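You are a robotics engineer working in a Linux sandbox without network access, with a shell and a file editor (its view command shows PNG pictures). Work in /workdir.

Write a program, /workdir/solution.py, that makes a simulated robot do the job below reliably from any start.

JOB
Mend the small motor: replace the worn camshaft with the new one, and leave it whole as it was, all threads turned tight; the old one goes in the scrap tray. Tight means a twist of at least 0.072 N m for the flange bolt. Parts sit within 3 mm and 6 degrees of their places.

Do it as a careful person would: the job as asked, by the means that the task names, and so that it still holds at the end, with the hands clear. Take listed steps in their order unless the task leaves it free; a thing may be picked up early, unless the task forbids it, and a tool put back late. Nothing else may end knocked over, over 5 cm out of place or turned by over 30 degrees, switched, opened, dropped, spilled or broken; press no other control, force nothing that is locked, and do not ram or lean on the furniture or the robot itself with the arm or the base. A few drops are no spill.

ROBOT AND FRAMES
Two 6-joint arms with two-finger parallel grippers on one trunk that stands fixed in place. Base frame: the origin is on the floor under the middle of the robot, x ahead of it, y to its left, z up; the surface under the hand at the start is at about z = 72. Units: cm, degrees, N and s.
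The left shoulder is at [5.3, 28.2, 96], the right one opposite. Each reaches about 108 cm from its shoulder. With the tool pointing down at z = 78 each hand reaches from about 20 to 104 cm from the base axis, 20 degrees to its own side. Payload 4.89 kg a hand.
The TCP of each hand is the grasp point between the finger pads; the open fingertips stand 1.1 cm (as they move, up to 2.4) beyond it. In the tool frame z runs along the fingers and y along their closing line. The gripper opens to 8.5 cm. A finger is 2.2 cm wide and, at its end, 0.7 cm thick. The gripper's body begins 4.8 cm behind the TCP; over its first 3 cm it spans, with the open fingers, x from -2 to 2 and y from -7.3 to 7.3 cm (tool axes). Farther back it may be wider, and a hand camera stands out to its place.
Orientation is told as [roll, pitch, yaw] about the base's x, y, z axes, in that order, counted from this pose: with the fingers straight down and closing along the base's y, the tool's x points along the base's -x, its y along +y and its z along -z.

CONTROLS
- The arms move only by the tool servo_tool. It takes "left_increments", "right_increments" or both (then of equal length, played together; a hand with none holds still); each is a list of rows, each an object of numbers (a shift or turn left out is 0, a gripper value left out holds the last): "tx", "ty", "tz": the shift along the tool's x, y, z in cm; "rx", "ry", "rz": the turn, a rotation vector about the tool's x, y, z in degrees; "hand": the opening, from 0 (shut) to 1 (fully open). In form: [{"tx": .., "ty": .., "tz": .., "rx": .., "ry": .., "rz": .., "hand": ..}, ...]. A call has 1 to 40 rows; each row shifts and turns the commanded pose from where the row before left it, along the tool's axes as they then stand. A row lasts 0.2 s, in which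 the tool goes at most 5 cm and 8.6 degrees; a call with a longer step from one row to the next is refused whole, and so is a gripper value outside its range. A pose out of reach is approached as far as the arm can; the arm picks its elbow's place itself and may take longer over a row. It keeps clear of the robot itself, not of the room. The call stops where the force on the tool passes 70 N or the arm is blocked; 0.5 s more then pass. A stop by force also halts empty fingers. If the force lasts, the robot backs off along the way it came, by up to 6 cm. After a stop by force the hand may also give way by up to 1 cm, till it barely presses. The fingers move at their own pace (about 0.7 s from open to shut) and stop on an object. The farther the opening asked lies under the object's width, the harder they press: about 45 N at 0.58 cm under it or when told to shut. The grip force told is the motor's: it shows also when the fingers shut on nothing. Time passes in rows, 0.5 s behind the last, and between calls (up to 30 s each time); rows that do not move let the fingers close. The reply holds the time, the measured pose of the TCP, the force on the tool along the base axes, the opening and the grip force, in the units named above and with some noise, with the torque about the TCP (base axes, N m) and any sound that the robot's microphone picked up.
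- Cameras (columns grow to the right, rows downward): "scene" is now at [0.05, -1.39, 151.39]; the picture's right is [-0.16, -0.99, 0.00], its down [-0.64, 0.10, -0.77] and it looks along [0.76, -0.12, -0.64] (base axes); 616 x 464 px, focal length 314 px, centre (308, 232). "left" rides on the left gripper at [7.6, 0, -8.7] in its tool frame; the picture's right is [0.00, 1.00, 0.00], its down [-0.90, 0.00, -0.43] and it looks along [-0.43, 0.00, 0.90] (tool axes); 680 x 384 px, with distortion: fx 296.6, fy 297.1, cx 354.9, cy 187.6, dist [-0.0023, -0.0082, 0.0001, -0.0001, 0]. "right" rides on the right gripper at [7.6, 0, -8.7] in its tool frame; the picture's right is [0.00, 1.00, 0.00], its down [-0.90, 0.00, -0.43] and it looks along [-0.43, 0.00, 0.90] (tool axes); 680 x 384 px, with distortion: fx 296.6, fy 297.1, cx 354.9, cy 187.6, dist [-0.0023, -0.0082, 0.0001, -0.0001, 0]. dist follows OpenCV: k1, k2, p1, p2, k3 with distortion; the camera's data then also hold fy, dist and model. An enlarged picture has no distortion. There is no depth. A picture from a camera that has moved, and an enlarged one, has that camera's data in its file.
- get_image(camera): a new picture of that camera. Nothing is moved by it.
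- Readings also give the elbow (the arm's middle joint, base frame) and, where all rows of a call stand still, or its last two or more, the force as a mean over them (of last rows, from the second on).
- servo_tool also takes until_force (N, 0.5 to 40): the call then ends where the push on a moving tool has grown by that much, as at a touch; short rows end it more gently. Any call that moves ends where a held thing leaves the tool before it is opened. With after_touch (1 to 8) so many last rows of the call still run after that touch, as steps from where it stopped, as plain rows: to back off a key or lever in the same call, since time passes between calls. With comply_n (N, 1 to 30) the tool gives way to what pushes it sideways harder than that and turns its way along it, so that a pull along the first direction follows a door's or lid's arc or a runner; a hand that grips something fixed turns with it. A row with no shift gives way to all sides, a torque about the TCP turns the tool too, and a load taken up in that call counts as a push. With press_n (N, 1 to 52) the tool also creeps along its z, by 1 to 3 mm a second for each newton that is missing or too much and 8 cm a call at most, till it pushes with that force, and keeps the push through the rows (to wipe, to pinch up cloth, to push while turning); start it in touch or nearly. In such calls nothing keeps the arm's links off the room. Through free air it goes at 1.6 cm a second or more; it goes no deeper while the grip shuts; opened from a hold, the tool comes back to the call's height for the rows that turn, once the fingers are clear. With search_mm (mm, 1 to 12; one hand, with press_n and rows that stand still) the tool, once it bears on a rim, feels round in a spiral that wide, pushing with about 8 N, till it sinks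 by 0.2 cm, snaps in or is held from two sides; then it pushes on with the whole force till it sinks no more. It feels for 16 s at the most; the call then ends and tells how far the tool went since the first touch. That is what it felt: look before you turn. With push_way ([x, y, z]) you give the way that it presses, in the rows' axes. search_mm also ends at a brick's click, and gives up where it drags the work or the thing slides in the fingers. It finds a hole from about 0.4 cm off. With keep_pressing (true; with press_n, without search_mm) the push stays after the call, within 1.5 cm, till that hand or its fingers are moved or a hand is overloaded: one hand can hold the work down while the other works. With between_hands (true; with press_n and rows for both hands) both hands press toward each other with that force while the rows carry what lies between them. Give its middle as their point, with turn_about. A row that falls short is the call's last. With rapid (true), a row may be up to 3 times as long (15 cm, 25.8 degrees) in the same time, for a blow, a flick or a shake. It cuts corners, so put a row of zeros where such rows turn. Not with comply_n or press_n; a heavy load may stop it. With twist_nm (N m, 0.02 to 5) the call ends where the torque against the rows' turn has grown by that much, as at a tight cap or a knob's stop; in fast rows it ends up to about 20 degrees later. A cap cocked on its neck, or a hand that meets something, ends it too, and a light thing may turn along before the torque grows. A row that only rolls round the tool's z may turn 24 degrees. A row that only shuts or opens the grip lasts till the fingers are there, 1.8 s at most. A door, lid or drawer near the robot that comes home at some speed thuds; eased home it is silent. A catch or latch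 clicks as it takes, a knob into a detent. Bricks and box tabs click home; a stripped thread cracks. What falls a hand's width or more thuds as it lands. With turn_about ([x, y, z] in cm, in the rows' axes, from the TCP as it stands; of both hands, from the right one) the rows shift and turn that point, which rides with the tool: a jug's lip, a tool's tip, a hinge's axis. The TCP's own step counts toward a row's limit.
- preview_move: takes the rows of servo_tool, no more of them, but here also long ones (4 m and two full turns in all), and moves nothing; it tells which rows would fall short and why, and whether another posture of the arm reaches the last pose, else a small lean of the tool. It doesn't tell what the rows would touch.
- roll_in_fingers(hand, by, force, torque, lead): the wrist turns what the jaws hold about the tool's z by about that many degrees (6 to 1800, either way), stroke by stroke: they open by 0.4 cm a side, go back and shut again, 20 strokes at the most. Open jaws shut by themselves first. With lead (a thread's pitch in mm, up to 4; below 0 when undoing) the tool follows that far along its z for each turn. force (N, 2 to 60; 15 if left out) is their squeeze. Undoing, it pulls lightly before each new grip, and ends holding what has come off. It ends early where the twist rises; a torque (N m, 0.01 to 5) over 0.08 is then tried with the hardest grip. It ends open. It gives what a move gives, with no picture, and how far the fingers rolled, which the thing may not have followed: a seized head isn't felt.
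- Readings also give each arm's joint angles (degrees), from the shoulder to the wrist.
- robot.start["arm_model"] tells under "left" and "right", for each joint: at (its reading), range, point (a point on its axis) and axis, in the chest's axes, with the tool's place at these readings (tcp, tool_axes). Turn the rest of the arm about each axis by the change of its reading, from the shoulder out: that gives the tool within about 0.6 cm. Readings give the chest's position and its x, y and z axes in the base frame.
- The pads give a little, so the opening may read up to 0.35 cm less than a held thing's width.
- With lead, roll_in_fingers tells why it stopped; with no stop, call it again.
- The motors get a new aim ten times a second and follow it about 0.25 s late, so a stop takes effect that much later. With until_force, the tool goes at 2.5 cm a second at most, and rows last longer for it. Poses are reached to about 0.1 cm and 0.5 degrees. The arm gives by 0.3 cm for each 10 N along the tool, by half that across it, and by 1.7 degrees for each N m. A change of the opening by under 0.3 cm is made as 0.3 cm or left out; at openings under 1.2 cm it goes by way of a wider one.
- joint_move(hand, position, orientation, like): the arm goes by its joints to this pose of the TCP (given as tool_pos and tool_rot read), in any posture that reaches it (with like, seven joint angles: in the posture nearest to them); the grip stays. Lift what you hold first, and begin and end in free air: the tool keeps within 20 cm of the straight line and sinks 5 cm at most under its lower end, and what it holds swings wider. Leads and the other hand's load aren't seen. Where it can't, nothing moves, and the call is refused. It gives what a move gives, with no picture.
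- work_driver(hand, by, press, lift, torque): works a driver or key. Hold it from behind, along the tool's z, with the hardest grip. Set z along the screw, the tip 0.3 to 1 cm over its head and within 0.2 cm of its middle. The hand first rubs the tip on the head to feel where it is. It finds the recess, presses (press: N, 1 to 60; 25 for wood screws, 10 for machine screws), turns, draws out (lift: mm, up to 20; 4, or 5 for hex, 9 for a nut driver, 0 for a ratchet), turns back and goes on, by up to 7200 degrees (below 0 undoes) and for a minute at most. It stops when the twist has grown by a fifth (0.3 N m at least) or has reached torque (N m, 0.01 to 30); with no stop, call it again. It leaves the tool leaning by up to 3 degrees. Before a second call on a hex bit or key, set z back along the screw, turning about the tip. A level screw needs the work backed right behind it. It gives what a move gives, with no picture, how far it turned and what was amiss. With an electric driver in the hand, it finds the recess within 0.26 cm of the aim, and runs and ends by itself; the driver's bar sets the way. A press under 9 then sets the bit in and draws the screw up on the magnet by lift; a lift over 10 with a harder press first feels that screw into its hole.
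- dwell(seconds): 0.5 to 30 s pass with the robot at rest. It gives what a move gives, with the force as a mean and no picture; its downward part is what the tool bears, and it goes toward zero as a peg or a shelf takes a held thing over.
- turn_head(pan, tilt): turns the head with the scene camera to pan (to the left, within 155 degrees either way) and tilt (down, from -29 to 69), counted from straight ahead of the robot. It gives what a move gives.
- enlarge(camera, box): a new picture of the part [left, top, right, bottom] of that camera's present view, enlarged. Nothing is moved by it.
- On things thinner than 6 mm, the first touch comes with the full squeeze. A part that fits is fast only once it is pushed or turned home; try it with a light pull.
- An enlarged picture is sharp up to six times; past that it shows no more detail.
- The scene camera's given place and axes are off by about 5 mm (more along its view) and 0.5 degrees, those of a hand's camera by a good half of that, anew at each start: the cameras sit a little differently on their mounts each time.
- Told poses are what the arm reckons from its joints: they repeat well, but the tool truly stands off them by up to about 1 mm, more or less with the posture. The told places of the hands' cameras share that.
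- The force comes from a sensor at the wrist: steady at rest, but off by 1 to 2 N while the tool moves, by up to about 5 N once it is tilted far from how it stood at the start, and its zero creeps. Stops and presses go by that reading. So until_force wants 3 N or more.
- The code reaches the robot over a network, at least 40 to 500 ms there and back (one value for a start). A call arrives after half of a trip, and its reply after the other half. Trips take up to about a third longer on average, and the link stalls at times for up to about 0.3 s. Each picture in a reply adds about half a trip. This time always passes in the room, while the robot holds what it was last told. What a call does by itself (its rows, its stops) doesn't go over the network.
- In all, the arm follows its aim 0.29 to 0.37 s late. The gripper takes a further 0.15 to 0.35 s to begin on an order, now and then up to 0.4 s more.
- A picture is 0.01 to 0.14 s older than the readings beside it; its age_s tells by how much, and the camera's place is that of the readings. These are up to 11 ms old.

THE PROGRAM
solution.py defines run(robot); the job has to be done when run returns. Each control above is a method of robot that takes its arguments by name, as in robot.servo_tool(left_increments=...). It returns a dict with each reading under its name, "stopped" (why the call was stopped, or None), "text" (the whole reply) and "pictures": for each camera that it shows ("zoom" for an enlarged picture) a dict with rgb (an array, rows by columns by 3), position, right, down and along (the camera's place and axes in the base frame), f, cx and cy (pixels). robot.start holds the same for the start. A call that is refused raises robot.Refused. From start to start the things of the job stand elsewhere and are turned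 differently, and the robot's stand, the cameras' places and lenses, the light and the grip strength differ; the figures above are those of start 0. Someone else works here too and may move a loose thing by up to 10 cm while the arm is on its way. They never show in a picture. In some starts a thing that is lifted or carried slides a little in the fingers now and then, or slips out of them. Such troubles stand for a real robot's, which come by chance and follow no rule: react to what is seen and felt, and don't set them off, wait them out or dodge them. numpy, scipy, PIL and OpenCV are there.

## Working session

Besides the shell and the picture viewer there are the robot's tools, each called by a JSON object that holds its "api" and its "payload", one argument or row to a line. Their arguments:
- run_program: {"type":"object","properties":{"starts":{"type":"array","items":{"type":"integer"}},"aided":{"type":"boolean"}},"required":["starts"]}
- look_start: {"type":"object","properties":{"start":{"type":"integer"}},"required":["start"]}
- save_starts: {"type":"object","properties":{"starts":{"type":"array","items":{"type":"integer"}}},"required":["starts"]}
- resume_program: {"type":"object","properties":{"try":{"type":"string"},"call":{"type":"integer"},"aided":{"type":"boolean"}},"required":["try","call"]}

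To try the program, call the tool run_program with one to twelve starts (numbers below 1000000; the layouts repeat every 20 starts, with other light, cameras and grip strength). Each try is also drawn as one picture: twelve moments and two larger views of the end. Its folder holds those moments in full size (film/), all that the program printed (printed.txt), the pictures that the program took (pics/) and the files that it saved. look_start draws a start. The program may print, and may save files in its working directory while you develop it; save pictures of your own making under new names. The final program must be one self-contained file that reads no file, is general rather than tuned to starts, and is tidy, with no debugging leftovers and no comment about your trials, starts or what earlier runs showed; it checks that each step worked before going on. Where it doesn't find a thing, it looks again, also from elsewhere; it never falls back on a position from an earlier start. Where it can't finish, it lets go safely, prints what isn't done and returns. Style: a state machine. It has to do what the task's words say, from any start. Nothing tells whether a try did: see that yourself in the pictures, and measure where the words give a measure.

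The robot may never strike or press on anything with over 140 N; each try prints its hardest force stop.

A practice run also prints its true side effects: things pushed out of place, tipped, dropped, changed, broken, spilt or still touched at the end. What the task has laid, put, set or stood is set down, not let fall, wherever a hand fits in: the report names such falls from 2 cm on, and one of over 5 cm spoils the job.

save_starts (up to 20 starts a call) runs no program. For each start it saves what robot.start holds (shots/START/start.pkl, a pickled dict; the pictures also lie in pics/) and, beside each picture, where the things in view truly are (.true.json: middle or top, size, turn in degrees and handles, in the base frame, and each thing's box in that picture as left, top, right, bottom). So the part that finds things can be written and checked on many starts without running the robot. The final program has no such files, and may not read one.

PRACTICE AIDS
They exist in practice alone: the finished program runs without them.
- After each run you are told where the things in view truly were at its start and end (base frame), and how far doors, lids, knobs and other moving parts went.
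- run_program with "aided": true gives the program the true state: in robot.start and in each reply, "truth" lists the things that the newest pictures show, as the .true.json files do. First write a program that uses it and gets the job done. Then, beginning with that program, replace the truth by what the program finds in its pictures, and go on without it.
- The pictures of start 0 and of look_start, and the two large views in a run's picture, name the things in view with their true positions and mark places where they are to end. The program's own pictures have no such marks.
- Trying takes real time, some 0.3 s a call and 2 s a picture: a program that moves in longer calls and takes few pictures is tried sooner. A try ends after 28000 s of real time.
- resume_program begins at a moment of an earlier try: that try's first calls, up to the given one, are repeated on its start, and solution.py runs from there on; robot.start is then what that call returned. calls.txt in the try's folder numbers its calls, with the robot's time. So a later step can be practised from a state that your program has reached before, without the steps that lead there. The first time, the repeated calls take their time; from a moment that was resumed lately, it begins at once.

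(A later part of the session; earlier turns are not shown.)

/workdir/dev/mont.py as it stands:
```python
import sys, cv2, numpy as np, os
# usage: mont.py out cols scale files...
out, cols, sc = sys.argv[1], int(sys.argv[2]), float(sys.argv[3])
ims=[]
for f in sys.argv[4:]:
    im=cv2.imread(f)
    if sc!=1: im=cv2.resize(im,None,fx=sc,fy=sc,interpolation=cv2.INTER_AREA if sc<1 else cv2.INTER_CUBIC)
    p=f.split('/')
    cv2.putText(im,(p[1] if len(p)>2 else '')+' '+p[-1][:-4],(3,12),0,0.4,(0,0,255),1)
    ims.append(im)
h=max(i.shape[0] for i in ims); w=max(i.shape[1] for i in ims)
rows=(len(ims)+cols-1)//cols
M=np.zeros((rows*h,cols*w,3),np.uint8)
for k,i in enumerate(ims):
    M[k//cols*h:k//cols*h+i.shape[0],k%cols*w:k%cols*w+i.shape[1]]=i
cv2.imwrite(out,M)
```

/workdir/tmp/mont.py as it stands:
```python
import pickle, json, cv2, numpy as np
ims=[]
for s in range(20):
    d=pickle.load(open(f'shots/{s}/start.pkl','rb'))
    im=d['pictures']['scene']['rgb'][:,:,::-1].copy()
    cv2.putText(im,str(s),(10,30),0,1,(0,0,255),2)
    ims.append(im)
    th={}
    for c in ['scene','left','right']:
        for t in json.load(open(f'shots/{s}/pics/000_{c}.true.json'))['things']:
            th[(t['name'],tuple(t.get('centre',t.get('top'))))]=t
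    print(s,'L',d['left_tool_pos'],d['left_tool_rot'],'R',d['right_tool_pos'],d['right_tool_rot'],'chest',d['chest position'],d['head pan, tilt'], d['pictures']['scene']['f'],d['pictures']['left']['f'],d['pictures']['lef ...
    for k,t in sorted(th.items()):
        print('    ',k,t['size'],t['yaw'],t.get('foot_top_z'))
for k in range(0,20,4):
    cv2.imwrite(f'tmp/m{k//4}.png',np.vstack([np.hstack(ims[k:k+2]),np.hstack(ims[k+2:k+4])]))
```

{"api": "run_program", "payload": {
  "starts": [0,1,2,3,11],
  "aided": true
}}

```text
start 0: the program ran to its end; ended at 501 s after 175 calls; force stops 0; side effects: none; picture: runs/007_start0/film.png
truly, at the start (base frame, cm): new camshaft middle [75.5, -17.5, 78.7], turned 10.0 degrees; side cover middle [80.4, 5.0, 87.4], turned -90.0 degrees; flange bolt middle [72.8, 12.6, 86.1], turned -90.0 degrees; flange bolt middle [76.5, -4.1, 86.1], turned -90.0 degrees; flange bolt middle [86.1, 14.1, 86.1], turned -90.0 degrees; scrap tray top [91.5, -23.2, 73.9], turned -90.0 degrees; small motor middle [81.5, 2.4, 82.7], turned -90.0 degrees
truly, at the end (base frame, cm): new camshaft middle [75.5, -17.5, 78.7], turned 10.0 degrees; thrust collar middle [79.1, 1.2, 85.0], turned -90.0 degrees; side cover middle [80.5, 26.4, 76.1], turned -90.0 degrees; flange bolt middle [97.6, 20.4, 76.3], turned 175.0 degrees; flange bolt middle [84.1, -2.9, 84.6], turned 112.0 degrees; flange bolt middle [97.6, 28.8, 76.3], turned -179.0 degrees; flange bolt middle [97.5, 32.9, 76.3], turned -177.0 degrees; worn camshaft middle [79.1, 1.2, 82.9], turned 76.0 degrees; scrap tray top [91.5, -23.2, 73.9], turned -90.0 degrees; small motor middle [81.5, 2.4, 82.7], turned -90.0 degrees; engine board middle [86.5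, 3.0, 74.4], turned -90.0 degrees; scrap tray middle [91.5, -23.2, 75.1], turned -90.0 degrees; 12 mm tee wrench middle [102.8, 53.2, 78.2], turned -92.0 degrees; spanner middle [102.2, 49.9, 77.8], turned 178.0 degrees; camshaft leaflet middle [119.4, -2.9, 85.3], turned -86.0 degrees; pliers middle [102.3, 49.4, 73.8], turned 2.0 degrees
7, 4.9] -177.0 0 [73.9, 78.8] 
    T new camshaft [75.5, -17.5, 78.7] [6.5, 6.5, 9.6] 10.0 0 [73.9, 83.5] 
    T thrust collar [79.1, 1.2, 85.0] [2.4, 2.4, 0.6] -90.0 0 [84.7, 85.3] 
    T side cover [80.5, 26.4, 76.1] [20.0, 17.1, 5.2] -90.0 0 [73.5, 78.7] 
    T flange bolt [97.6, 20.4, 76.3] [1.7, 1.7, 4.9] 175.0 0 [73.9, 78.8] 
    T flange bolt [84.1, -2.9, 84.6] [1.7, 1.7, 4.9] 112.0 99 [83.1, 86.1] 
    T flange bolt [97.6, 28.8, 76.3] [1.7, 1.7, 4.9] -179.0 0 [73.9, 78.8] 
    T flange bolt [97.5, 32.9, 76.3] [1.7, 1.7, 4.9] -177.0 0 [73.9, 78.8] 
    T worn camshaft [79.1, 1.2, 82.9] [6.5, 6.5, 9.6] 76.0 0 [78.1, 87.7] 
    T scrap tray [91.5, -23.2, 73.9] [14.0, 16.0] -90.0 None None 
    T scrap tray [91.5, -23.2, 75.1] [15.0, 17.0, 3.2] -90.0 0 [73.5, 76.7] 
    T wire brush [84.0, -40.0, 74.0] [26.6, 3.0, 4.0] -6.0 0 [72.0, 76.0] [[76.4, -39.2, 75.3]]
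    T small motor [81.5, 2.4, 82.7] [25.2, 19.3, 18.5] -90.0 0 [73.5, 92.0] 
    T 12 mm tee wrench [102.8, 53.2, 78.2] [16.2, 16.2, 1.8] -92.0 20 [74.1, 82.3] 
    T spanner [102.2, 49.9, 77.8] [24.6, 3.8, 0.6] 178.0 11 [77.1, 78.5] 
    T pliers [102.3, 49.4, 73.8] [17.3, 4.0, 1.6] 2.0 2 [72.9, 74.7] [[98.3, 50.0, 73.8]]
    T spanner [100.8, 51.9, 74.7] [18.8, 2.9, 0.6] -13.0 7 [74.1, 75.3] 
    T new camshaft [75.5, -17.5, 78.7] [6.5, 6.5, 9.6] 10.0 0 [73.9, 83.5] 
    T thrust collar [79.1, 1.2, 85.0] [2.4, 2.4, 0.6] -90.0 0 [84.7, 85.3] 
    T side cover [80.5, 26.4, 76.1] [20.0, 17.1, 5.2] -90.0 0 [73.5, 78.7] 
    T flange bolt [97.6, 20.4, 76.3] [1.7, 1.7, 4.9] 175.0 0 [73.9, 78.8] 
    T flange bolt [84.1, -2.9, 84.6] [1.7, 1.7, 4.9] 112.0 99 [83.1, 86.1] 
    T flange bolt [97.6, 28.8, 76.3] [1.7, 1.7, 4.9] -179.0 0 [73.9, 78.8] 
    T flange bolt [97.5, 32.9, 76.3] [1.7, 1.7, 4.9] -177.0 0 [73.9, 78.8] 
    T worn camshaft [79.1, 1.2, 82.9] [6.5, 6.5, 9.6] 76.0 0 [78.1, 87.7] 
    T scrap tray [91.5, -23.2, 73.9] [14.0, 16.0] -90.0 None None 
    T small motor [81.5, 2.4, 82.7] [25.2, 19.3, 18.5] -90.0 0 [73.5, 92.0] 
    T engine board [86.5, 3.0, 74.4] [72.0, 31.0, 4.9] -90.0 0 [72.0, 76.9] 
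    T scrap tray [91.5, -23.2, 75.1] [15.0, 17.0, 3.2] -90.0 0 [73.5, 76.7] 
    T 12 mm tee wrench [102.8, 53.2, 78.2] [16.2, 16.2, 1.8] -92.0 20 [74.1, 82.3] 
    T spanner [102.2, 49.9, 77.8] [24.6, 3.8, 0.6] 178.0 11 [77.1, 78.5] 
    T pliers [102.3, 49.4, 73.8] [17.3, 4.0, 1.6] 2.0 2 [72.9, 74.7] [[98.3, 50.0, 73.8]]
    T spanner [100.8, 51.9, 74.7] [18.8, 2.9, 0.6] -13.0 7 [74.1, 75.3]

start 1: the program ran to its end; ended at 231 s after 95 calls; force stops 0; side effects: none; picture: runs/007_start1/film.png
truly, at the start (base frame, cm): new camshaft middle [65.5, -12.5, 78.7], turned 10.0 degrees; side cover middle [70.4, 10.0, 87.4], turned -90.0 degrees; flange bolt middle [62.8, 17.6, 86.1], turned -90.0 degrees; flange bolt middle [66.5, 0.9, 86.1], turned -90.0 degrees; flange bolt middle [78.0, 6.8, 86.1], turned -90.0 degrees; flange bolt middle [76.1, 19.1, 86.1], turned -90.0 degrees; scrap tray top [81.5, -18.2, 73.9], turned -90.0 degrees; small motor middle [71.5, 7.4, 82.7], turned -90.0 degrees; wire brush middle [74.0, -35.0, 74.0], turned -6.0 degrees; scrap tray middle [81.5, -18.2, 75.1], turned -90.0 degrees; engine board middle [76.5, 8.0, 74.4], turned -90.0 degrees; scrubbing brush middle [83.7, -48.0, 76.2], turned 5.0 degrees
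truly, at the end (base frame, cm): new camshaft middle [65.5, -12.5, 78.7], turned 10.0 degrees; thrust collar middle [69.1, 6.2, 85.0], turned -90.0 degrees; side cover middle [70.5, 31.5, 76.1], turned -90.0 degrees; flange bolt middle [62.8, 39.2, 75.9], turned 169.0 degrees; flange bolt middle [66.6, 22.5, 75.9], turned 145.0 degrees; flange bolt middle [78.0, 28.4, 75.9], turned 145.0 degrees; flange bolt middle [76.1, 40.6, 75.9], turned 172.0 degrees; worn camshaft middle [69.1, 6.2, 82.9], turned 76.0 degrees; scrap tray top [81.5, -18.2, 73.9], turned -90.0 degrees; small motor middle [71.5, 7.4, 82.7], turned -90.0 degrees; engine board middle [76.5, 8.0, 74.4], turned -90.0 degrees; scrap tray middle [81.5, -18.2, 75.1], turned -90.0 degrees; 12 mm tee wrench middle [92.8, 58.2, 78.2], turned -92.0 degrees; spanner middle [92.2, 54.9, 77.8], turned 178.0 degrees; camshaft leaflet middle [107.5, 10.1, 85.3], turned -94.0 degrees; small screwdriver middle [92.1, 62.8, 74.3], turned 1.0 degrees
1.7, 4.9] 172.0 0 [73.5, 78.4] 
    T new camshaft [75.5, -17.5, 78.7] [6.5, 6.5, 9.6] 10.0 0 [73.9, 83.5] 
    T thrust collar [79.1, 1.2, 85.0] [2.4, 2.4, 0.6] -90.0 0 [84.7, 85.3] 
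    T side cover [80.5, 26.5, 76.1] [20.0, 17.1, 5.2] -90.0 0 [73.5, 78.7] 
    T flange bolt [72.8, 34.2, 75.9] [1.7, 1.7, 4.9] 169.0 0 [73.5, 78.4] 
    T flange bolt [76.6, 17.5, 75.9] [1.7, 1.7, 4.9] 145.0 0 [73.5, 78.4] 
    T flange bolt [88.0, 23.4, 75.9] [1.7, 1.7, 4.9] 145.0 0 [73.5, 78.4] 
    T flange bolt [86.1, 35.6, 75.9] [1.7, 1.7, 4.9] 172.0 0 [73.5, 78.4] 
    T worn camshaft [79.1, 1.2, 82.9] [6.5, 6.5, 9.6] 76.0 0 [78.1, 87.7] 
    T scrap tray [91.5, -23.2, 73.9] [14.0, 16.0] -90.0 None None 
    T scrap tray [91.5, -23.2, 75.1] [15.0, 17.0, 3.2] -90.0 0 [73.5, 76.7] 
    T wire brush [84.0, -40.0, 74.0] [26.6, 3.0, 4.0] -6.0 0 [72.0, 76.0] [[66.4, -34.2, 75.3]]
    T small motor [81.5, 2.4, 82.7] [25.2, 19.3, 18.5] -90.0 0 [73.5, 92.0] 
    T 12 mm tee wrench [102.8, 53.2, 78.2] [16.2, 16.2, 1.8] -92.0 20 [74.1, 82.3] 
    T spanner [102.2, 49.9, 77.8] [24.6, 3.8, 0.6] 178.0 11 [77.1, 78.5] 
    T small screwdriver [102.1, 57.8, 74.3] [20.0, 3.3, 2.9] 1.0 3 [72.4, 76.2] 
    T extension bar [88.2, 65.3, 72.9] [8.2, 6.8, 1.8] -90.0 0 [72.0, 73.8] 
    T new camshaft [75.5, -17.5, 78.7] [6.5, 6.5, 9.6] 10.0 0 [73.9, 83.5] 
    T thrust collar [79.1, 1.2, 85.0] [2.4, 2.4, 0.6] -90.0 0 [84.7, 85.3] 
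    T side cover [80.5, 26.5, 76.1] [20.0, 17.1, 5.2] -90.0 0 [73.5, 78.7] 
    T flange bolt [72.8, 34.2, 75.9] [1.7, 1.7, 4.9] 169.0 0 [73.5, 78.4] 
    T flange bolt [76.6, 17.5, 75.9] [1.7, 1.7, 4.9] 145.0 0 [73.5, 78.4] 
    T flange bolt [88.0, 23.4, 75.9] [1.7, 1.7, 4.9] 145.0 0 [73.5, 78.4] 
    T flange bolt [86.1, 35.6, 75.9] [1.7, 1.7, 4.9] 172.0 0 [73.5, 78.4] 
    T worn camshaft [79.1, 1.2, 82.9] [6.5, 6.5, 9.6] 76.0 0 [78.1, 87.7] 
    T scrap tray [91.5, -23.2, 73.9] [14.0, 16.0] -90.0 None None 
    T small motor [81.5, 2.4, 82.7] [25.2, 19.3, 18.5] -90.0 0 [73.5, 92.0] 
    T engine board [86.5, 3.0, 74.4] [72.0, 31.0, 4.9] -90.0 0 [72.0, 76.9] 
    T scrap tray [91.5, -23.2, 75.1] [15.0, 17.0, 3.2] -90.0 0 [73.5, 76.7] 
    T 12 mm tee wrench [102.8, 53.2, 78.2] [16.2, 16.2, 1.8] -92.0 20 [74.1, 82.3] 
    T spanner [102.2, 49.9, 77.8] [24.6, 3.8, 0.6] 178.0 11 [77.1, 78.5] 
    T pliers [102.3, 49.4, 73.8] [17.3, 4.0, 1.6] 2.0 2 [72.9, 74.7] [[88.3, 55.0, 73.8]]
    T camshaft leaflet [117.5, 5.1, 85.3] [42.0, 19.3, 26.5] -94.0 0 [72.0, 98.5]

start 2: the program ran to its end; ended at 229 s after 92 calls; force stops 0; side effects: none; picture: runs/007_start2/film.png
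truly, at the start (base frame, cm): new camshaft middle [70.5, -17.5, 78.7], turned 10.0 degrees; side cover middle [75.4, 5.0, 87.4], turned -90.0 degrees; flange bolt middle [67.8, 12.6, 86.1], turned -90.0 degrees; flange bolt middle [71.5, -4.1, 86.1], turned -90.0 degrees; flange bolt middle [83.0, 1.8, 86.1], turned -90.0 degrees; flange bolt middle [81.1, 14.1, 86.1], turned -90.0 degrees; scrap tray top [86.5, -23.2, 73.9], turned -90.0 degrees; small motor middle [76.5, 2.4, 82.7], turned -90.0 degrees
truly, at the end (base frame, cm): new camshaft middle [70.5, -17.5, 78.7], turned 10.0 degrees; thrust collar middle [74.1, 1.2, 85.0], turned -90.0 degrees; side cover middle [75.5, 26.4, 76.1], turned -90.0 degrees; flange bolt middle [67.9, 34.1, 75.9], turned 165.0 degrees; flange bolt middle [71.6, 17.4, 75.9], turned -161.0 degrees; flange bolt middle [83.1, 23.2, 75.9], turned 141.0 degrees; flange bolt middle [81.1, 35.5, 75.9], turned 169.0 degrees; worn camshaft middle [74.1, 1.2, 82.9], turned 76.0 degrees; scrap tray top [86.5, -23.2, 73.9], turned -90.0 degrees; small motor middle [76.5, 2.4, 82.7], turned -90.0 degrees; engine board middle [81.5, 3.0, 74.4], turned -90.0 degrees; scrap tray middle [86.5, -23.2, 75.1], turned -90.0 degrees; camshaft leaflet middle [111.7, -0.1, 85.3], turned -94.0 degrees; 12 mm tee wrench middle [97.8, 53.2, 78.2], turned -92.0 degrees; spanner middle [97.2, 49.9, 77.8], turned 178.0 degrees; pliers middle [97.3, 49.4, 73.8], turned 2.0 degrees
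] 169.0 0 [73.5, 78.4] 
    T new camshaft [75.5, -17.5, 78.7] [6.5, 6.5, 9.6] 10.0 0 [73.9, 83.5] 
    T thrust collar [79.1, 1.2, 85.0] [2.4, 2.4, 0.6] -90.0 0 [84.7, 85.3] 
    T side cover [80.5, 26.4, 76.1] [20.0, 17.1, 5.2] -90.0 0 [73.5, 78.7] 
    T flange bolt [72.9, 34.1, 75.9] [1.7, 1.7, 4.9] 165.0 0 [73.5, 78.4] 
    T flange bolt [76.6, 17.4, 75.9] [1.7, 1.7, 4.9] -161.0 0 [73.5, 78.4] 
    T flange bolt [88.1, 23.2, 75.9] [1.7, 1.7, 4.9] 141.0 0 [73.5, 78.4] 
    T flange bolt [86.1, 35.5, 75.9] [1.7, 1.7, 4.9] 169.0 0 [73.5, 78.4] 
    T worn camshaft [79.1, 1.2, 82.9] [6.5, 6.5, 9.6] 76.0 0 [78.1, 87.7] 
    T scrap tray [91.5, -23.2, 73.9] [14.0, 16.0] -90.0 None None 
    T scrap tray [91.5, -23.2, 75.1] [15.0, 17.0, 3.2] -90.0 0 [73.5, 76.7] 
    T wire brush [84.0, -40.0, 74.0] [26.6, 3.0, 4.0] -6.0 0 [72.0, 76.0] [[71.4, -39.2, 75.3]]
    T small motor [81.5, 2.4, 82.7] [25.2, 19.3, 18.5] -90.0 0 [73.5, 92.0] 
    T 12 mm tee wrench [102.8, 53.2, 78.2] [16.2, 16.2, 1.8] -92.0 20 [74.1, 82.3] 
    T spanner [102.2, 49.9, 77.8] [24.6, 3.8, 0.6] 178.0 11 [77.1, 78.5] 
    T pliers [102.3, 49.4, 73.8] [17.3, 4.0, 1.6] 2.0 2 [72.9, 74.7] [[93.3, 50.0, 73.8]]
    T spanner [100.8, 51.9, 74.7] [18.8, 2.9, 0.6] -13.0 7 [74.1, 75.3] 
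    T new camshaft [75.5, -17.5, 78.7] [6.5, 6.5, 9.6] 10.0 0 [73.9, 83.5] 
    T thrust collar [79.1, 1.2, 85.0] [2.4, 2.4, 0.6] -90.0 0 [84.7, 85.3] 
    T side cover [80.5, 26.4, 76.1] [20.0, 17.1, 5.2] -90.0 0 [73.5, 78.7] 
    T flange bolt [72.9, 34.1, 75.9] [1.7, 1.7, 4.9] 165.0 0 [73.5, 78.4] 
    T flange bolt [76.6, 17.4, 75.9] [1.7, 1.7, 4.9] -161.0 0 [73.5, 78.4] 
    T flange bolt [88.1, 23.2, 75.9] [1.7, 1.7, 4.9] 141.0 0 [73.5, 78.4] 
    T flange bolt [86.1, 35.5, 75.9] [1.7, 1.7, 4.9] 169.0 0 [73.5, 78.4] 
    T worn camshaft [79.1, 1.2, 82.9] [6.5, 6.5, 9.6] 76.0 0 [78.1, 87.7] 
    T scrap tray [91.5, -23.2, 73.9] [14.0, 16.0] -90.0 None None 
    T small motor [81.5, 2.4, 82.7] [25.2, 19.3, 18.5] -90.0 0 [73.5, 92.0] 
    T engine board [86.5, 3.0, 74.4] [72.0, 31.0, 4.9] -90.0 0 [72.0, 76.9] 
    T scrap tray [91.5, -23.2, 75.1] [15.0, 17.0, 3.2] -90.0 0 [73.5, 76.7] 
    T 12 mm tee wrench [102.8, 53.2, 78.2] [16.2, 16.2, 1.8] -92.0 20 [74.1, 82.3] 
    T spanner [102.2, 49.9, 77.8] [24.6, 3.8, 0.6] 178.0 11 [77.1, 78.5] 
    T camshaft leaflet [116.7, -0.1, 85.3] [42.0, 19.3, 26.5] -94.0 0 [72.0, 98.5] 
    T pliers [102.3, 49.4, 73.8] [17.3, 4.0, 1.6] 2.0 2 [72.9, 74.7] [[93.3, 50.0, 73.8]]

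start 3: the program ran to its end; ended at 501 s after 158 calls; force stops 0; side effects: none; picture: runs/007_start3/film.png
truly, at the start (base frame, cm): new camshaft middle [70.5, -17.5, 78.7], turned 10.0 degrees; side cover middle [75.4, 5.0, 87.4], turned -90.0 degrees; flange bolt middle [67.8, 12.6, 86.1], turned -90.0 degrees; flange bolt middle [71.5, -4.1, 86.1], turned -90.0 degrees; flange bolt middle [83.0, 1.8, 86.1], turned -90.0 degrees; flange bolt middle [81.1, 14.1, 86.1], turned -90.0 degrees; scrap tray top [86.5, -23.2, 73.9], turned -90.0 degrees; wire brush middle [79.0, -40.0, 74.0], turned -6.0 degrees; scrap tray middle [86.5, -23.2, 75.1], turned -90.0 degrees; scrubbing brush middle [88.7, -53.0, 76.2], turned 5.0 degrees; small motor middle [76.5, 2.4, 82.7], turned -90.0 degrees
truly, at the end (base frame, cm): new camshaft middle [70.5, -17.5, 78.7], turned 10.0 degrees; thrust collar middle [74.1, 1.2, 85.0], turned -90.0 degrees; side cover middle [75.4, 26.5, 76.1], turned -90.0 degrees; flange bolt middle [92.5, 20.5, 76.3], turned 175.0 degrees; flange bolt middle [72.5, 25.3, 77.0], turned 78.0 degrees; flange bolt middle [92.5, 28.8, 76.3], turned 180.0 degrees; flange bolt middle [92.5, 33.1, 76.3], turned -177.0 degrees; worn camshaft middle [74.1, 1.2, 82.9], turned 76.0 degrees; scrap tray top [86.5, -23.2, 73.9], turned -90.0 degrees; small motor middle [76.5, 2.5, 82.7], turned -90.0 degrees; engine board middle [81.5, 3.0, 74.4], turned -90.0 degrees; scrap tray middle [86.5, -23.2, 75.1], turned -90.0 degrees; camshaft leaflet middle [109.5, 7.1, 85.3], turned -92.0 degrees; 12 mm tee wrench middle [97.8, 53.2, 78.2], turned -92.0 degrees; spanner middle [97.2, 49.9, 77.8], turned 178.0 degrees; pliers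 middle [97.3, 49.4, 73.8], turned 2.0 degrees
] -177.0 0 [73.9, 78.8] 
    T new camshaft [75.5, -17.5, 78.7] [6.5, 6.5, 9.6] 10.0 0 [73.9, 83.5] 
    T thrust collar [79.1, 1.2, 85.0] [2.4, 2.4, 0.6] -90.0 0 [84.7, 85.3] 
    T side cover [80.4, 26.5, 76.1] [20.0, 17.1, 5.2] -90.0 0 [73.5, 78.7] 
    T flange bolt [97.5, 20.5, 76.3] [1.7, 1.7, 4.9] 175.0 0 [73.9, 78.8] 
    T flange bolt [77.5, 25.3, 77.0] [1.7, 1.7, 4.9] 78.0 83 [75.5, 78.4] 
    T flange bolt [97.5, 28.8, 76.3] [1.7, 1.7, 4.9] 180.0 0 [73.9, 78.8] 
    T flange bolt [97.5, 33.1, 76.3] [1.7, 1.7, 4.9] -177.0 0 [73.9, 78.8] 
    T worn camshaft [79.1, 1.2, 82.9] [6.5, 6.5, 9.6] 76.0 0 [78.1, 87.7] 
    T scrap tray [91.5, -23.2, 73.9] [14.0, 16.0] -90.0 None None 
    T scrap tray [91.5, -23.2, 75.1] [15.0, 17.0, 3.2] -90.0 0 [73.5, 76.7] 
    T wire brush [84.0, -40.0, 74.0] [26.6, 3.0, 4.0] -6.0 0 [72.0, 76.0] [[71.4, -39.2, 75.3]]
    T small motor [81.5, 2.5, 82.7] [25.2, 19.3, 18.5] -90.0 0 [73.5, 92.0] 
    T 12 mm tee wrench [102.8, 53.2, 78.2] [16.2, 16.2, 1.8] -92.0 20 [74.1, 82.3] 
    T spanner [102.2, 49.9, 77.8] [24.6, 3.8, 0.6] 178.0 11 [77.1, 78.5] 
    T pliers [102.3, 49.4, 73.8] [17.3, 4.0, 1.6] 2.0 2 [72.9, 74.7] [[93.3, 50.0, 73.8]]
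    T spanner [100.8, 51.9, 74.7] [18.8, 2.9, 0.6] -13.0 7 [74.1, 75.3] 
    T new camshaft [75.5, -17.5, 78.7] [6.5, 6.5, 9.6] 10.0 0 [73.9, 83.5] 
    T thrust collar [79.1, 1.2, 85.0] [2.4, 2.4, 0.6] -90.0 0 [84.7, 85.3] 
    T side cover [80.4, 26.5, 76.1] [20.0, 17.1, 5.2] -90.0 0 [73.5, 78.7] 
    T flange bolt [97.5, 20.5, 76.3] [1.7, 1.7, 4.9] 175.0 0 [73.9, 78.8] 
    T flange bolt [77.5, 25.3, 77.0] [1.7, 1.7, 4.9] 78.0 83 [75.5, 78.4] 
    T flange bolt [97.5, 28.8, 76.3] [1.7, 1.7, 4.9] 180.0 0 [73.9, 78.8] 
    T flange bolt [97.5, 33.1, 76.3] [1.7, 1.7, 4.9] -177.0 0 [73.9, 78.8] 
    T worn camshaft [79.1, 1.2, 82.9] [6.5, 6.5, 9.6] 76.0 0 [78.1, 87.7] 
    T scrap tray [91.5, -23.2, 73.9] [14.0, 16.0] -90.0 None None 
    T small motor [81.5, 2.5, 82.7] [25.2, 19.3, 18.5] -90.0 0 [73.5, 92.0] 
    T engine board [86.5, 3.0, 74.4] [72.0, 31.0, 4.9] -90.0 0 [72.0, 76.9] 
    T scrap tray [91.5, -23.2, 75.1] [15.0, 17.0, 3.2] -90.0 0 [73.5, 76.7] 
    T camshaft leaflet [114.5, 7.1, 85.3] [42.0, 19.3, 26.5] -92.0 0 [72.0, 98.5] 
    T 12 mm tee wrench [102.8, 53.2, 78.2] [16.2, 16.2, 1.8] -92.0 20 [74.1, 82.3] 
    T spanner [102.2, 49.9, 77.8] [24.6, 3.8, 0.6] 178.0 11 [77.1, 78.5] 
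    T pliers [102.3, 49.4, 73.8] [17.3, 4.0, 1.6] 2.0 2 [72.9, 74.7] [[93.3, 50.0, 73.8]]

start 11: the program ran to its end; ended at 190 s after 53 calls; force stops 0; side effects: none; picture: runs/007_start11/film.png
truly, at the start (base frame, cm): new camshaft middle [65.5, -12.5, 78.7], turned 10.0 degrees; side cover middle [70.4, 10.0, 87.4], turned -90.0 degrees; flange bolt middle [62.8, 17.6, 86.1], turned -90.0 degrees; flange bolt middle [66.5, 0.9, 86.1], turned -90.0 degrees; flange bolt middle [78.0, 6.8, 86.1], turned -90.0 degrees; flange bolt middle [76.1, 19.1, 86.1], turned -90.0 degrees; scrap tray top [81.5, -18.2, 73.9], turned -90.0 degrees; scrap tray middle [81.5, -18.2, 75.1], turned -90.0 degrees; wire brush middle [74.0, -35.0, 74.0], turned -6.0 degrees; small motor middle [71.5, 7.4, 82.7], turned -90.0 degrees; scrubbing brush middle [83.7, -48.0, 76.2], turned 5.0 degrees; engine board middle [76.5, 8.0, 74.4], turned -90.0 degrees
truly, at the end (base frame, cm): new camshaft middle [65.5, -12.5, 78.7], turned 10.0 degrees; side cover middle [70.4, 10.0, 87.4], turned -90.0 degrees; flange bolt middle [62.8, 17.6, 86.1], turned 96.0 degrees; flange bolt middle [66.5, 0.9, 86.1], turned -90.0 degrees; flange bolt middle [78.0, 6.8, 86.1], turned -90.0 degrees; flange bolt middle [76.1, 19.1, 86.1], turned -90.0 degrees; scrap tray top [81.5, -18.2, 73.9], turned -90.0 degrees; small motor middle [71.5, 7.4, 82.7], turned -90.0 degrees; engine board middle [76.5, 8.0, 74.4], turned -90.0 degrees; scrap tray middle [81.5, -18.2, 75.1], turned -90.0 degrees; wire brush middle [74.0, -35.0, 74.0], turned -6.0 degrees; scrubbing brush middle [83.7, -48.0, 76.2], turned 5.0 degrees
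.0 -0.3 0.9] T[-0.02 0.07 0.2] gap 1.25 gf 38.7
       bolt [72.8, 12.6, 86.1] 100.0 0 [83.7, 88.6]
[155.6|422] more l tip[72.82 12.57 88.11] lean[-0.1 -0.0] y-25.9 F[-1.6 0.3 1.1] T[-0.02 -0.08 0.22] gap 1.25 gf 38.8
       bolt [72.8, 12.6, 86.1] 99.0 0 [83.7, 88.6]
[157.4|428] more l tip[72.82 12.57 88.11] lean[-0.1 -0.0] y-27.9 F[-1.6 0.0 0.7] T[0.02 -0.11 0.21] gap 1.27 gf 38.7
       bolt [72.8, 12.6, 86.1] 99.0 0 [83.7, 88.6]
[159.2|433] more l tip[72.82 12.57 88.11] lean[-0.1 -0.0] y-29.8 F[-2.2 0.5 1.6] T[-0.02 -0.14 0.2] gap 1.27 gf 39.7
       bolt [72.8, 12.6, 86.1] 98.0 0 [83.7, 88.6]
[161.0|439] more l tip[72.82 12.57 88.11] lean[-0.1 -0.0] y-32.1 F[0.0 0.5 0.4] T[-0.07 0.03 0.2] gap 1.27 gf 40.4
       bolt [72.8, 12.6, 86.1] 98.0 0 [83.7, 88.6]
[162.8|444] more l tip[72.82 12.57 88.11] lean[-0.1 -0.0] y-40.0 F[-0.1 0.1 0.4] T[-0.09 -0.07 0.19] gap 1.35 gf 43.1
       bolt [72.8, 12.6, 86.1] 97.0 0 [83.7, 88.6]
[164.6|448] more l tip[72.82 12.57 88.11] lean[-0.1 0.0] y-48.0 F[0.1 -0.1 -0.2] T[-0.04 0.0 0.14] gap 1.35 gf 44.5
       bolt [72.8, 12.6, 86.1] 97.0 0 [83.7, 88.6]
[166.3|453] more l tip[72.82 12.56 88.11] lean[-0.1 0.0] y-56.3 F[-0.1 -0.5 0.0] T[0.04 -0.02 0.09] gap 1.35 gf 44.4
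       bolt [72.8, 12.6, 86.1] 97.0 0 [83.7, 88.6]
[168.1|457] more l tip[72.82 12.56 88.11] lean[-0.1 0.0] y-64.1 F[-0.1 -0.3 -1.1] T[0.0 -0.08 -0.01] gap 1.35 gf 43.1
       bolt [72.8, 12.6, 86.1] 97.0 0 [83.7, 88.6]
[169.9|462] more l tip[72.81 12.56 88.11] lean[-0.1 0.1] y-72.5 F[0.6 -0.1 -0.3] T[-0.04 0.11 -0.08] gap 1.27 gf 40.9
       bolt [72.8, 12.6, 86.1] 97.0 0 [83.7, 88.6]
[171.7|467] more l tip[72.81 12.57 88.11] lean[-0.1 0.1] y-80.3 F[-1.3 -0.3 0.9] T[0.03 -0.14 -0.1] gap 1.25 gf 37.8
       bolt [72.8, 12.6, 86.1] 97.0 0 [83.7, 88.6]
[173.6|472] more l tip[72.81 12.57 88.11] lean[-0.1 0.1] y-88.1 F[-1.4 0.6 1.3] T[-0.06 -0.02 0.26] gap 1.25 gf 39.1
       bolt [72.8, 12.6, 86.1] 97.0 0 [83.7, 88.6]
[175.3|476] more l tip[72.8 12.57 88.11] lean[-0.1 0.1] y-96.0 F[0.4 0.4 0.1] T[-0.04 -0.06 0.18] gap 1.32 gf 42.0
       bolt [72.8, 12.6, 86.1] 96.0 0 [83.7, 88.6]
[176.9|479]  l tip[72.81 12.57 88.11] lean[-0.1 0.1] y-96.6 F[-0.6 0.4 0.2] T[-0.05 -0.11 -0.01] gap 1.95 gf 0.0
[190.0|500] roll l tip[72.81 12.58 88.12] lean[-0.1 0.1] y-95.4 F[-1.0 0.1 -0.1] T[-0.01 -0.14 -0.01] gap 1.93 gf 0.2
       fingers rolled: 0.0 | strokes: 2 | stopped: the twist at the wrist rose to the torque asked for
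       bolt [72.8, 12.6, 86.1] 96.0 0 [83.7, 88.6]
```

```bash
cd /workdir; for s in 0 3; do echo == $s; grep -v "^    T\|pull" runs/007_start$s/printed.txt | awk '/ at l/{n++} n==3||(n==2&&'$s'==0)' | cut -c1-200; done; echo; grep -v "^    T" runs/007_start3/printed.txt | tail -12 | cut -c1-170; echo;  grep -A40 "free l" runs/007_start11/printed.txt | head -26 | cut -c1-150; ls runs/007_start3/pics/*.png | xargs -n1 basename | tr '\n' ' '
```

```text
== 0
[118.3|221] at l tip[87.97 1.82 88.0] lean[-0.8 -2.7] y-30.2 F[0.4 -0.6 0.2] T[0.09 0.06 0.02] gap 2.21 gf 0.0
[189.0|505] free l tip[87.91 1.85 89.02] lean[-0.7 -2.7] y-17.5 F[0.0 0.1 -0.1] T[-0.02 -0.03 0.0] gap 1.2 gf 37.9
[199.1|517] lift l tip[87.94 1.83 94.18] lean[-1.7 -5.6] y-17.6 F[0.0 -0.4 -0.6] T[0.07 0.01 -0.01] gap 1.2 gf 37.8
       bolt [87.8, 1.9, 92.3] 162.0 0 [89.8, 94.7]
[207.8|524] over l tip[97.43 28.82 82.39] lean[-0.0 -5.9] y0.5 F[-0.3 -1.1 -0.1] T[0.15 -0.04 0.03] gap 1.2 gf 38.1
       bolt [97.3, 28.8, 80.5] -180.0 0 [78.0, 82.9]
[212.5|532] in l tip[97.46 28.88 79.2] lean[-0.0 -6.2] y0.5 F[0.4 -0.1 -0.5] T[0.01 0.06 0.01] gap 1.2 gf 38.5
       stopped in row 15 (left hand): force
       bolt [97.4, 28.8, 77.2] -180.0 2 [74.8, 79.7]
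       bolt [97.6, 28.8, 76.3] -179.0 0 [73.9, 78.8]
[229.2|545] at l tip[76.52 -4.11 87.99] lean[0.4 -0.1] y-29.8 F[-0.1 -0.1 -0.6] T[0.02 -0.01 0.0] gap 2.21 gf 0.0
[301.4|670] free l tip[76.51 -4.1 89.02] lean[0.4 0.2] y-24.0 F[0.4 -0.4 -0.3] T[0.07 0.03 -0.01] gap 1.2 gf 38.3
       bolt [76.5, -4.1, 86.9] 156.0 0 [84.4, 89.3]
[311.7|682] lift l tip[76.53 -4.18 94.22] lean[-1.6 -3.0] y-24.1 F[-0.2 -0.6 -0.7] T[0.08 -0.03 0.01] gap 1.2 gf 38.2
       bolt [76.6, -4.2, 92.3] 156.0 0 [89.8, 94.7]
[319.8|690] over l tip[97.45 24.74 82.42] lean[-0.2 -3.7] y-2.5 F[-1.0 -0.7 -0.1] T[0.1 -0.14 0.01] gap 0.67 gf 0.1
[326.1|695] in l tip[97.38 24.72 76.98] lean[-0.2 -3.7] y-2.5 F[-0.1 -0.9 0.3] T[0.13 0.03 0.02] gap 0.67 gf 0.2
       stopped in row 24 (left hand): force
== 3
[226.3|431] at l tip[76.53 -4.09 88.04] lean[0.3 0.1] y-29.6 F[0.4 -0.3 0.4] T[0.04 0.08 0.03] gap 2.21 gf 0.1
[300.5|549] free l tip[76.55 -4.16 89.06] lean[0.0 -0.0] y-25.6 F[-0.1 0.3 0.7] T[0.04 -0.04 0.04] gap 1.2 gf 29.0
       bolt [76.6, -4.1, 86.9] 155.0 1 [84.4, 89.4]
[303.8|556] lift l tip[76.55 -4.15 94.21] lean[0.0 -0.0] y-25.7 F[0.2 -0.2 -0.2] T[0.05 0.05 -0.02] gap 1.2 gf 28.7
       bolt [76.6, -4.1, 92.0] 154.0 1 [89.6, 94.5]
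[309.7|561] over l tip[97.39 24.73 82.38] lean[-0.1 -0.1] y-2.8 F[0.0 -0.6 0.7] T[0.06 0.01 0.01] gap 0.55 gf 0.1
[316.2|567] in l tip[97.33 24.77 76.85] lean[-0.1 -0.1] y-2.8 F[-0.1 -0.2 1.3] T[0.07 0.0 0.04] gap 0.53 gf 0.0
       stopped in row 24 (left hand): force

       bolt [97.5, 20.5, 76.3] 175.0 0 [73.9, 78.8]
[451.2|794] touch l tip[79.99 6.05 87.91] lean[-0.0 0.2] y0.4 F[0.6 -0.1 1.0] T[0.01 0.09 0.04] gap 5.59 gf 0.1
       stopped in row 9 (left hand): force
[456.2|812] gripped l tip[80.01 6.01 88.14] lean[0.1 0.1] y0.4 F[-0.1 -0.3 0.5] T[0.19 0.02 0.03] gap 4.81 gf 45.3
[457.7|816] lift l tip[79.99 6.02 88.32] lean[0.1 0.2] y0.3 F[0.5 0.1 -4.8] T[-0.02 0.08 0.02] gap 4.81 gf 44.9
[459.2|818] lift l tip[79.99 6.02 88.81] lean[0.1 0.2] y0.3 F[0.2 -0.3 -5.4] T[0.02 0.09 0.01] gap 4.81 gf 44.9
[460.6|820] lift l tip[80.03 6.03 89.33] lean[0.1 0.2] y0.3 F[-0.4 0.0 -4.9] T[0.0 -0.03 0.01] gap 4.81 gf 44.2
[462.1|822] lift l tip[80.03 6.01 89.72] lean[0.1 0.2] y0.3 F[-0.5 -0.5 -5.6] T[0.04 -0.02 -0.01] gap 4.81 gf 44.6
[468.4|829] lift l tip[80.08 6.04 97.19] lean[0.1 0.2] y0.3 F[0.0 0.0 -5.2] T[0.0 0.01 0.01] gap 4.81 gf 44.2
[472.9|834]  l tip[80.04 27.44 97.18] lean[0.1 0.1] y0.4 F[0.1 -0.3 -5.3] T[0.04 0.04 0.0] gap 4.81 gf 44.6
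[481.2|843] down l tip[79.99 27.47 76.86] lean[-0.0 0.1] y0.4 F[-0.4 0.0 -2.0] T[0.05 0.03 0.01] gap 4.81 gf 44.8
       stopped in row 16 (left hand): force

[79.6|200] free l tip[72.73 12.61 89.06] lean[0.1 -0.1] y-10.5 F[-0.3 0.0 0.3] T[0.02 -0.02 -0.01] gap 1.2 gf 37.1
       bolt [72.8, 12.7, 86.9] 169.0 0 [84.4, 89.3]
[87.2|231] in 0 l tip[72.77 12.6 88.99] lean[-0.1 -0.1] y-160.6 F[0.3 0.2 2.6] T[0.01 0.08 0.0] gap 1.2 gf 37.0
       bolt [72.8, 12.6, 86.8] -100.0 0 [84.4, 89.3]
[96.2|256] in 1 l tip[72.76 12.6 88.82] lean[0.0 -0.1] y-160.7 F[-0.9 -0.4 3.5] T[0.11 -0.04 0.0] gap 1.2 gf 36.9
       bolt [72.8, 12.6, 86.7] -41.0 0 [84.3, 89.2]
[105.0|280] in 2 l tip[72.77 12.59 88.69] lean[0.0 -0.1] y-160.5 F[-0.3 -0.2 0.7] T[0.07 -0.03 0.02] gap 1.2 gf 37.8
       bolt [72.8, 12.6, 86.6] 19.0 0 [84.2, 89.1]
[113.9|305] in 3 l tip[72.8 12.6 88.58] lean[0.1 -0.1] y-160.8 F[0.3 0.2 1.1] T[-0.05 -0.07 0.0] gap 1.2 gf 37.5
       bolt [72.8, 12.6, 86.5] 79.0 0 [84.1, 89.0]
[122.7|330] in 4 l tip[72.81 12.62 88.4] lean[-0.1 -0.0] y-160.9 F[-0.1 0.4 -0.3] T[-0.06 -0.01 0.01] gap 1.2 gf 37.9
       bolt [72.8, 12.6, 86.4] 139.0 0 [84.0, 88.9]
[131.9|357] in 5 l tip[72.82 12.59 88.35] lean[-0.1 -0.1] y-161.0 F[-0.1 0.0 3.2] T[0.03 0.03 0.01] gap 1.2 gf 37.5
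       bolt [72.8, 12.6, 86.3] -161.0 0 [83.9, 88.8]
[140.9|384] in 6 l tip[72.8 12.61 88.21] lean[-0.1 -0.1] y-160.9 F[-0.3 0.5 2.7] T[-0.04 0.03 0.0] gap 1.2 gf 36.8
       bolt [72.8, 12.6, 86.2] -101.0 0 [83.7, 88.6]
[148.8|402] in 7 l tip[72.81 12.58 88.11] lean[-0.0 -0.1] y-22.3 F[0.3 0.5 -0.7] T[-0.07 0.03 -0.06] gap 1.25 gf 39.0
       stopped in row 9 (left hand): the torque grew by the amount asked; the commanded pose is now the measured one
       bolt [72.8, 12.6, 86.1] 100.0 0 [83.7, 88.6]
[150.2|406]  l tip[72.82 12.58 88.11] lean[-0.0 -0.1] y-20.4 F[0.3 0.4 0.3] T[-0.03 0.05 -0.03] gap 1.2 gf 37.6
[152.0|411] more l tip[72.82 12.58 88.11] lean[-0.0 -0.1] y-22.1 F[-0.4 0.9 0.4] T[-0.13 0.09 0.14] gap 1.2 gf 37.4
       bolt [72.8, 12.6, 86.1] 100.0 0 [83.7, 88.6]
[153.8|417] more l tip[72.82 12.58 88.11] lean[-0.0 -0.1] y-24.0 F[1.0 -0.3 0.9] T[-0.02 0.07 0.2] gap 1.25 gf 38.7
       bolt [72.8, 12.6, 86.1] 100.0 0 [83.7, 88.6]
[155.6|422] more l tip[72.82 12.57 88.11] lean[-0.1 -0.0] y-25.9 F[-1.6 0.3 1.1] T[-0.02 -0.08 0.22] gap 1.25 gf 38.8
       bolt [72.8, 12.6, 86.1] 99.0 0 [83.7, 88.6]
000_left.png 000_right.png 000_scene.png 001_scene.png 032_zoom.png 039_zoom.png 044_zoom.png 077_zoom.png 082_zoom.png 087_zoom.png 116_zoom.png 119_zoom.png 124_zoom.png 151_zoom.png 155_zoom.png 161_zoom.png 165_left.png 178_zoom.png 180_zoom.png 186_left.png 188_zoom.png 189_zoom.png 191_right.png 192_zoom.png 194_zoom.png 196_zoom.png 
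```

```bash
cd /workdir; d=runs/007_start3/pics; python3 dev/mont.py tmp/a.png 2 1 $d/178_zoom.png $d/189_zoom.png $d/191_right.png $d/192_zoom.png $d/194_zoom.png $d/196_zoom.png $d/186_left.png $d/188_zoom.png
```

```text
(no output)
```

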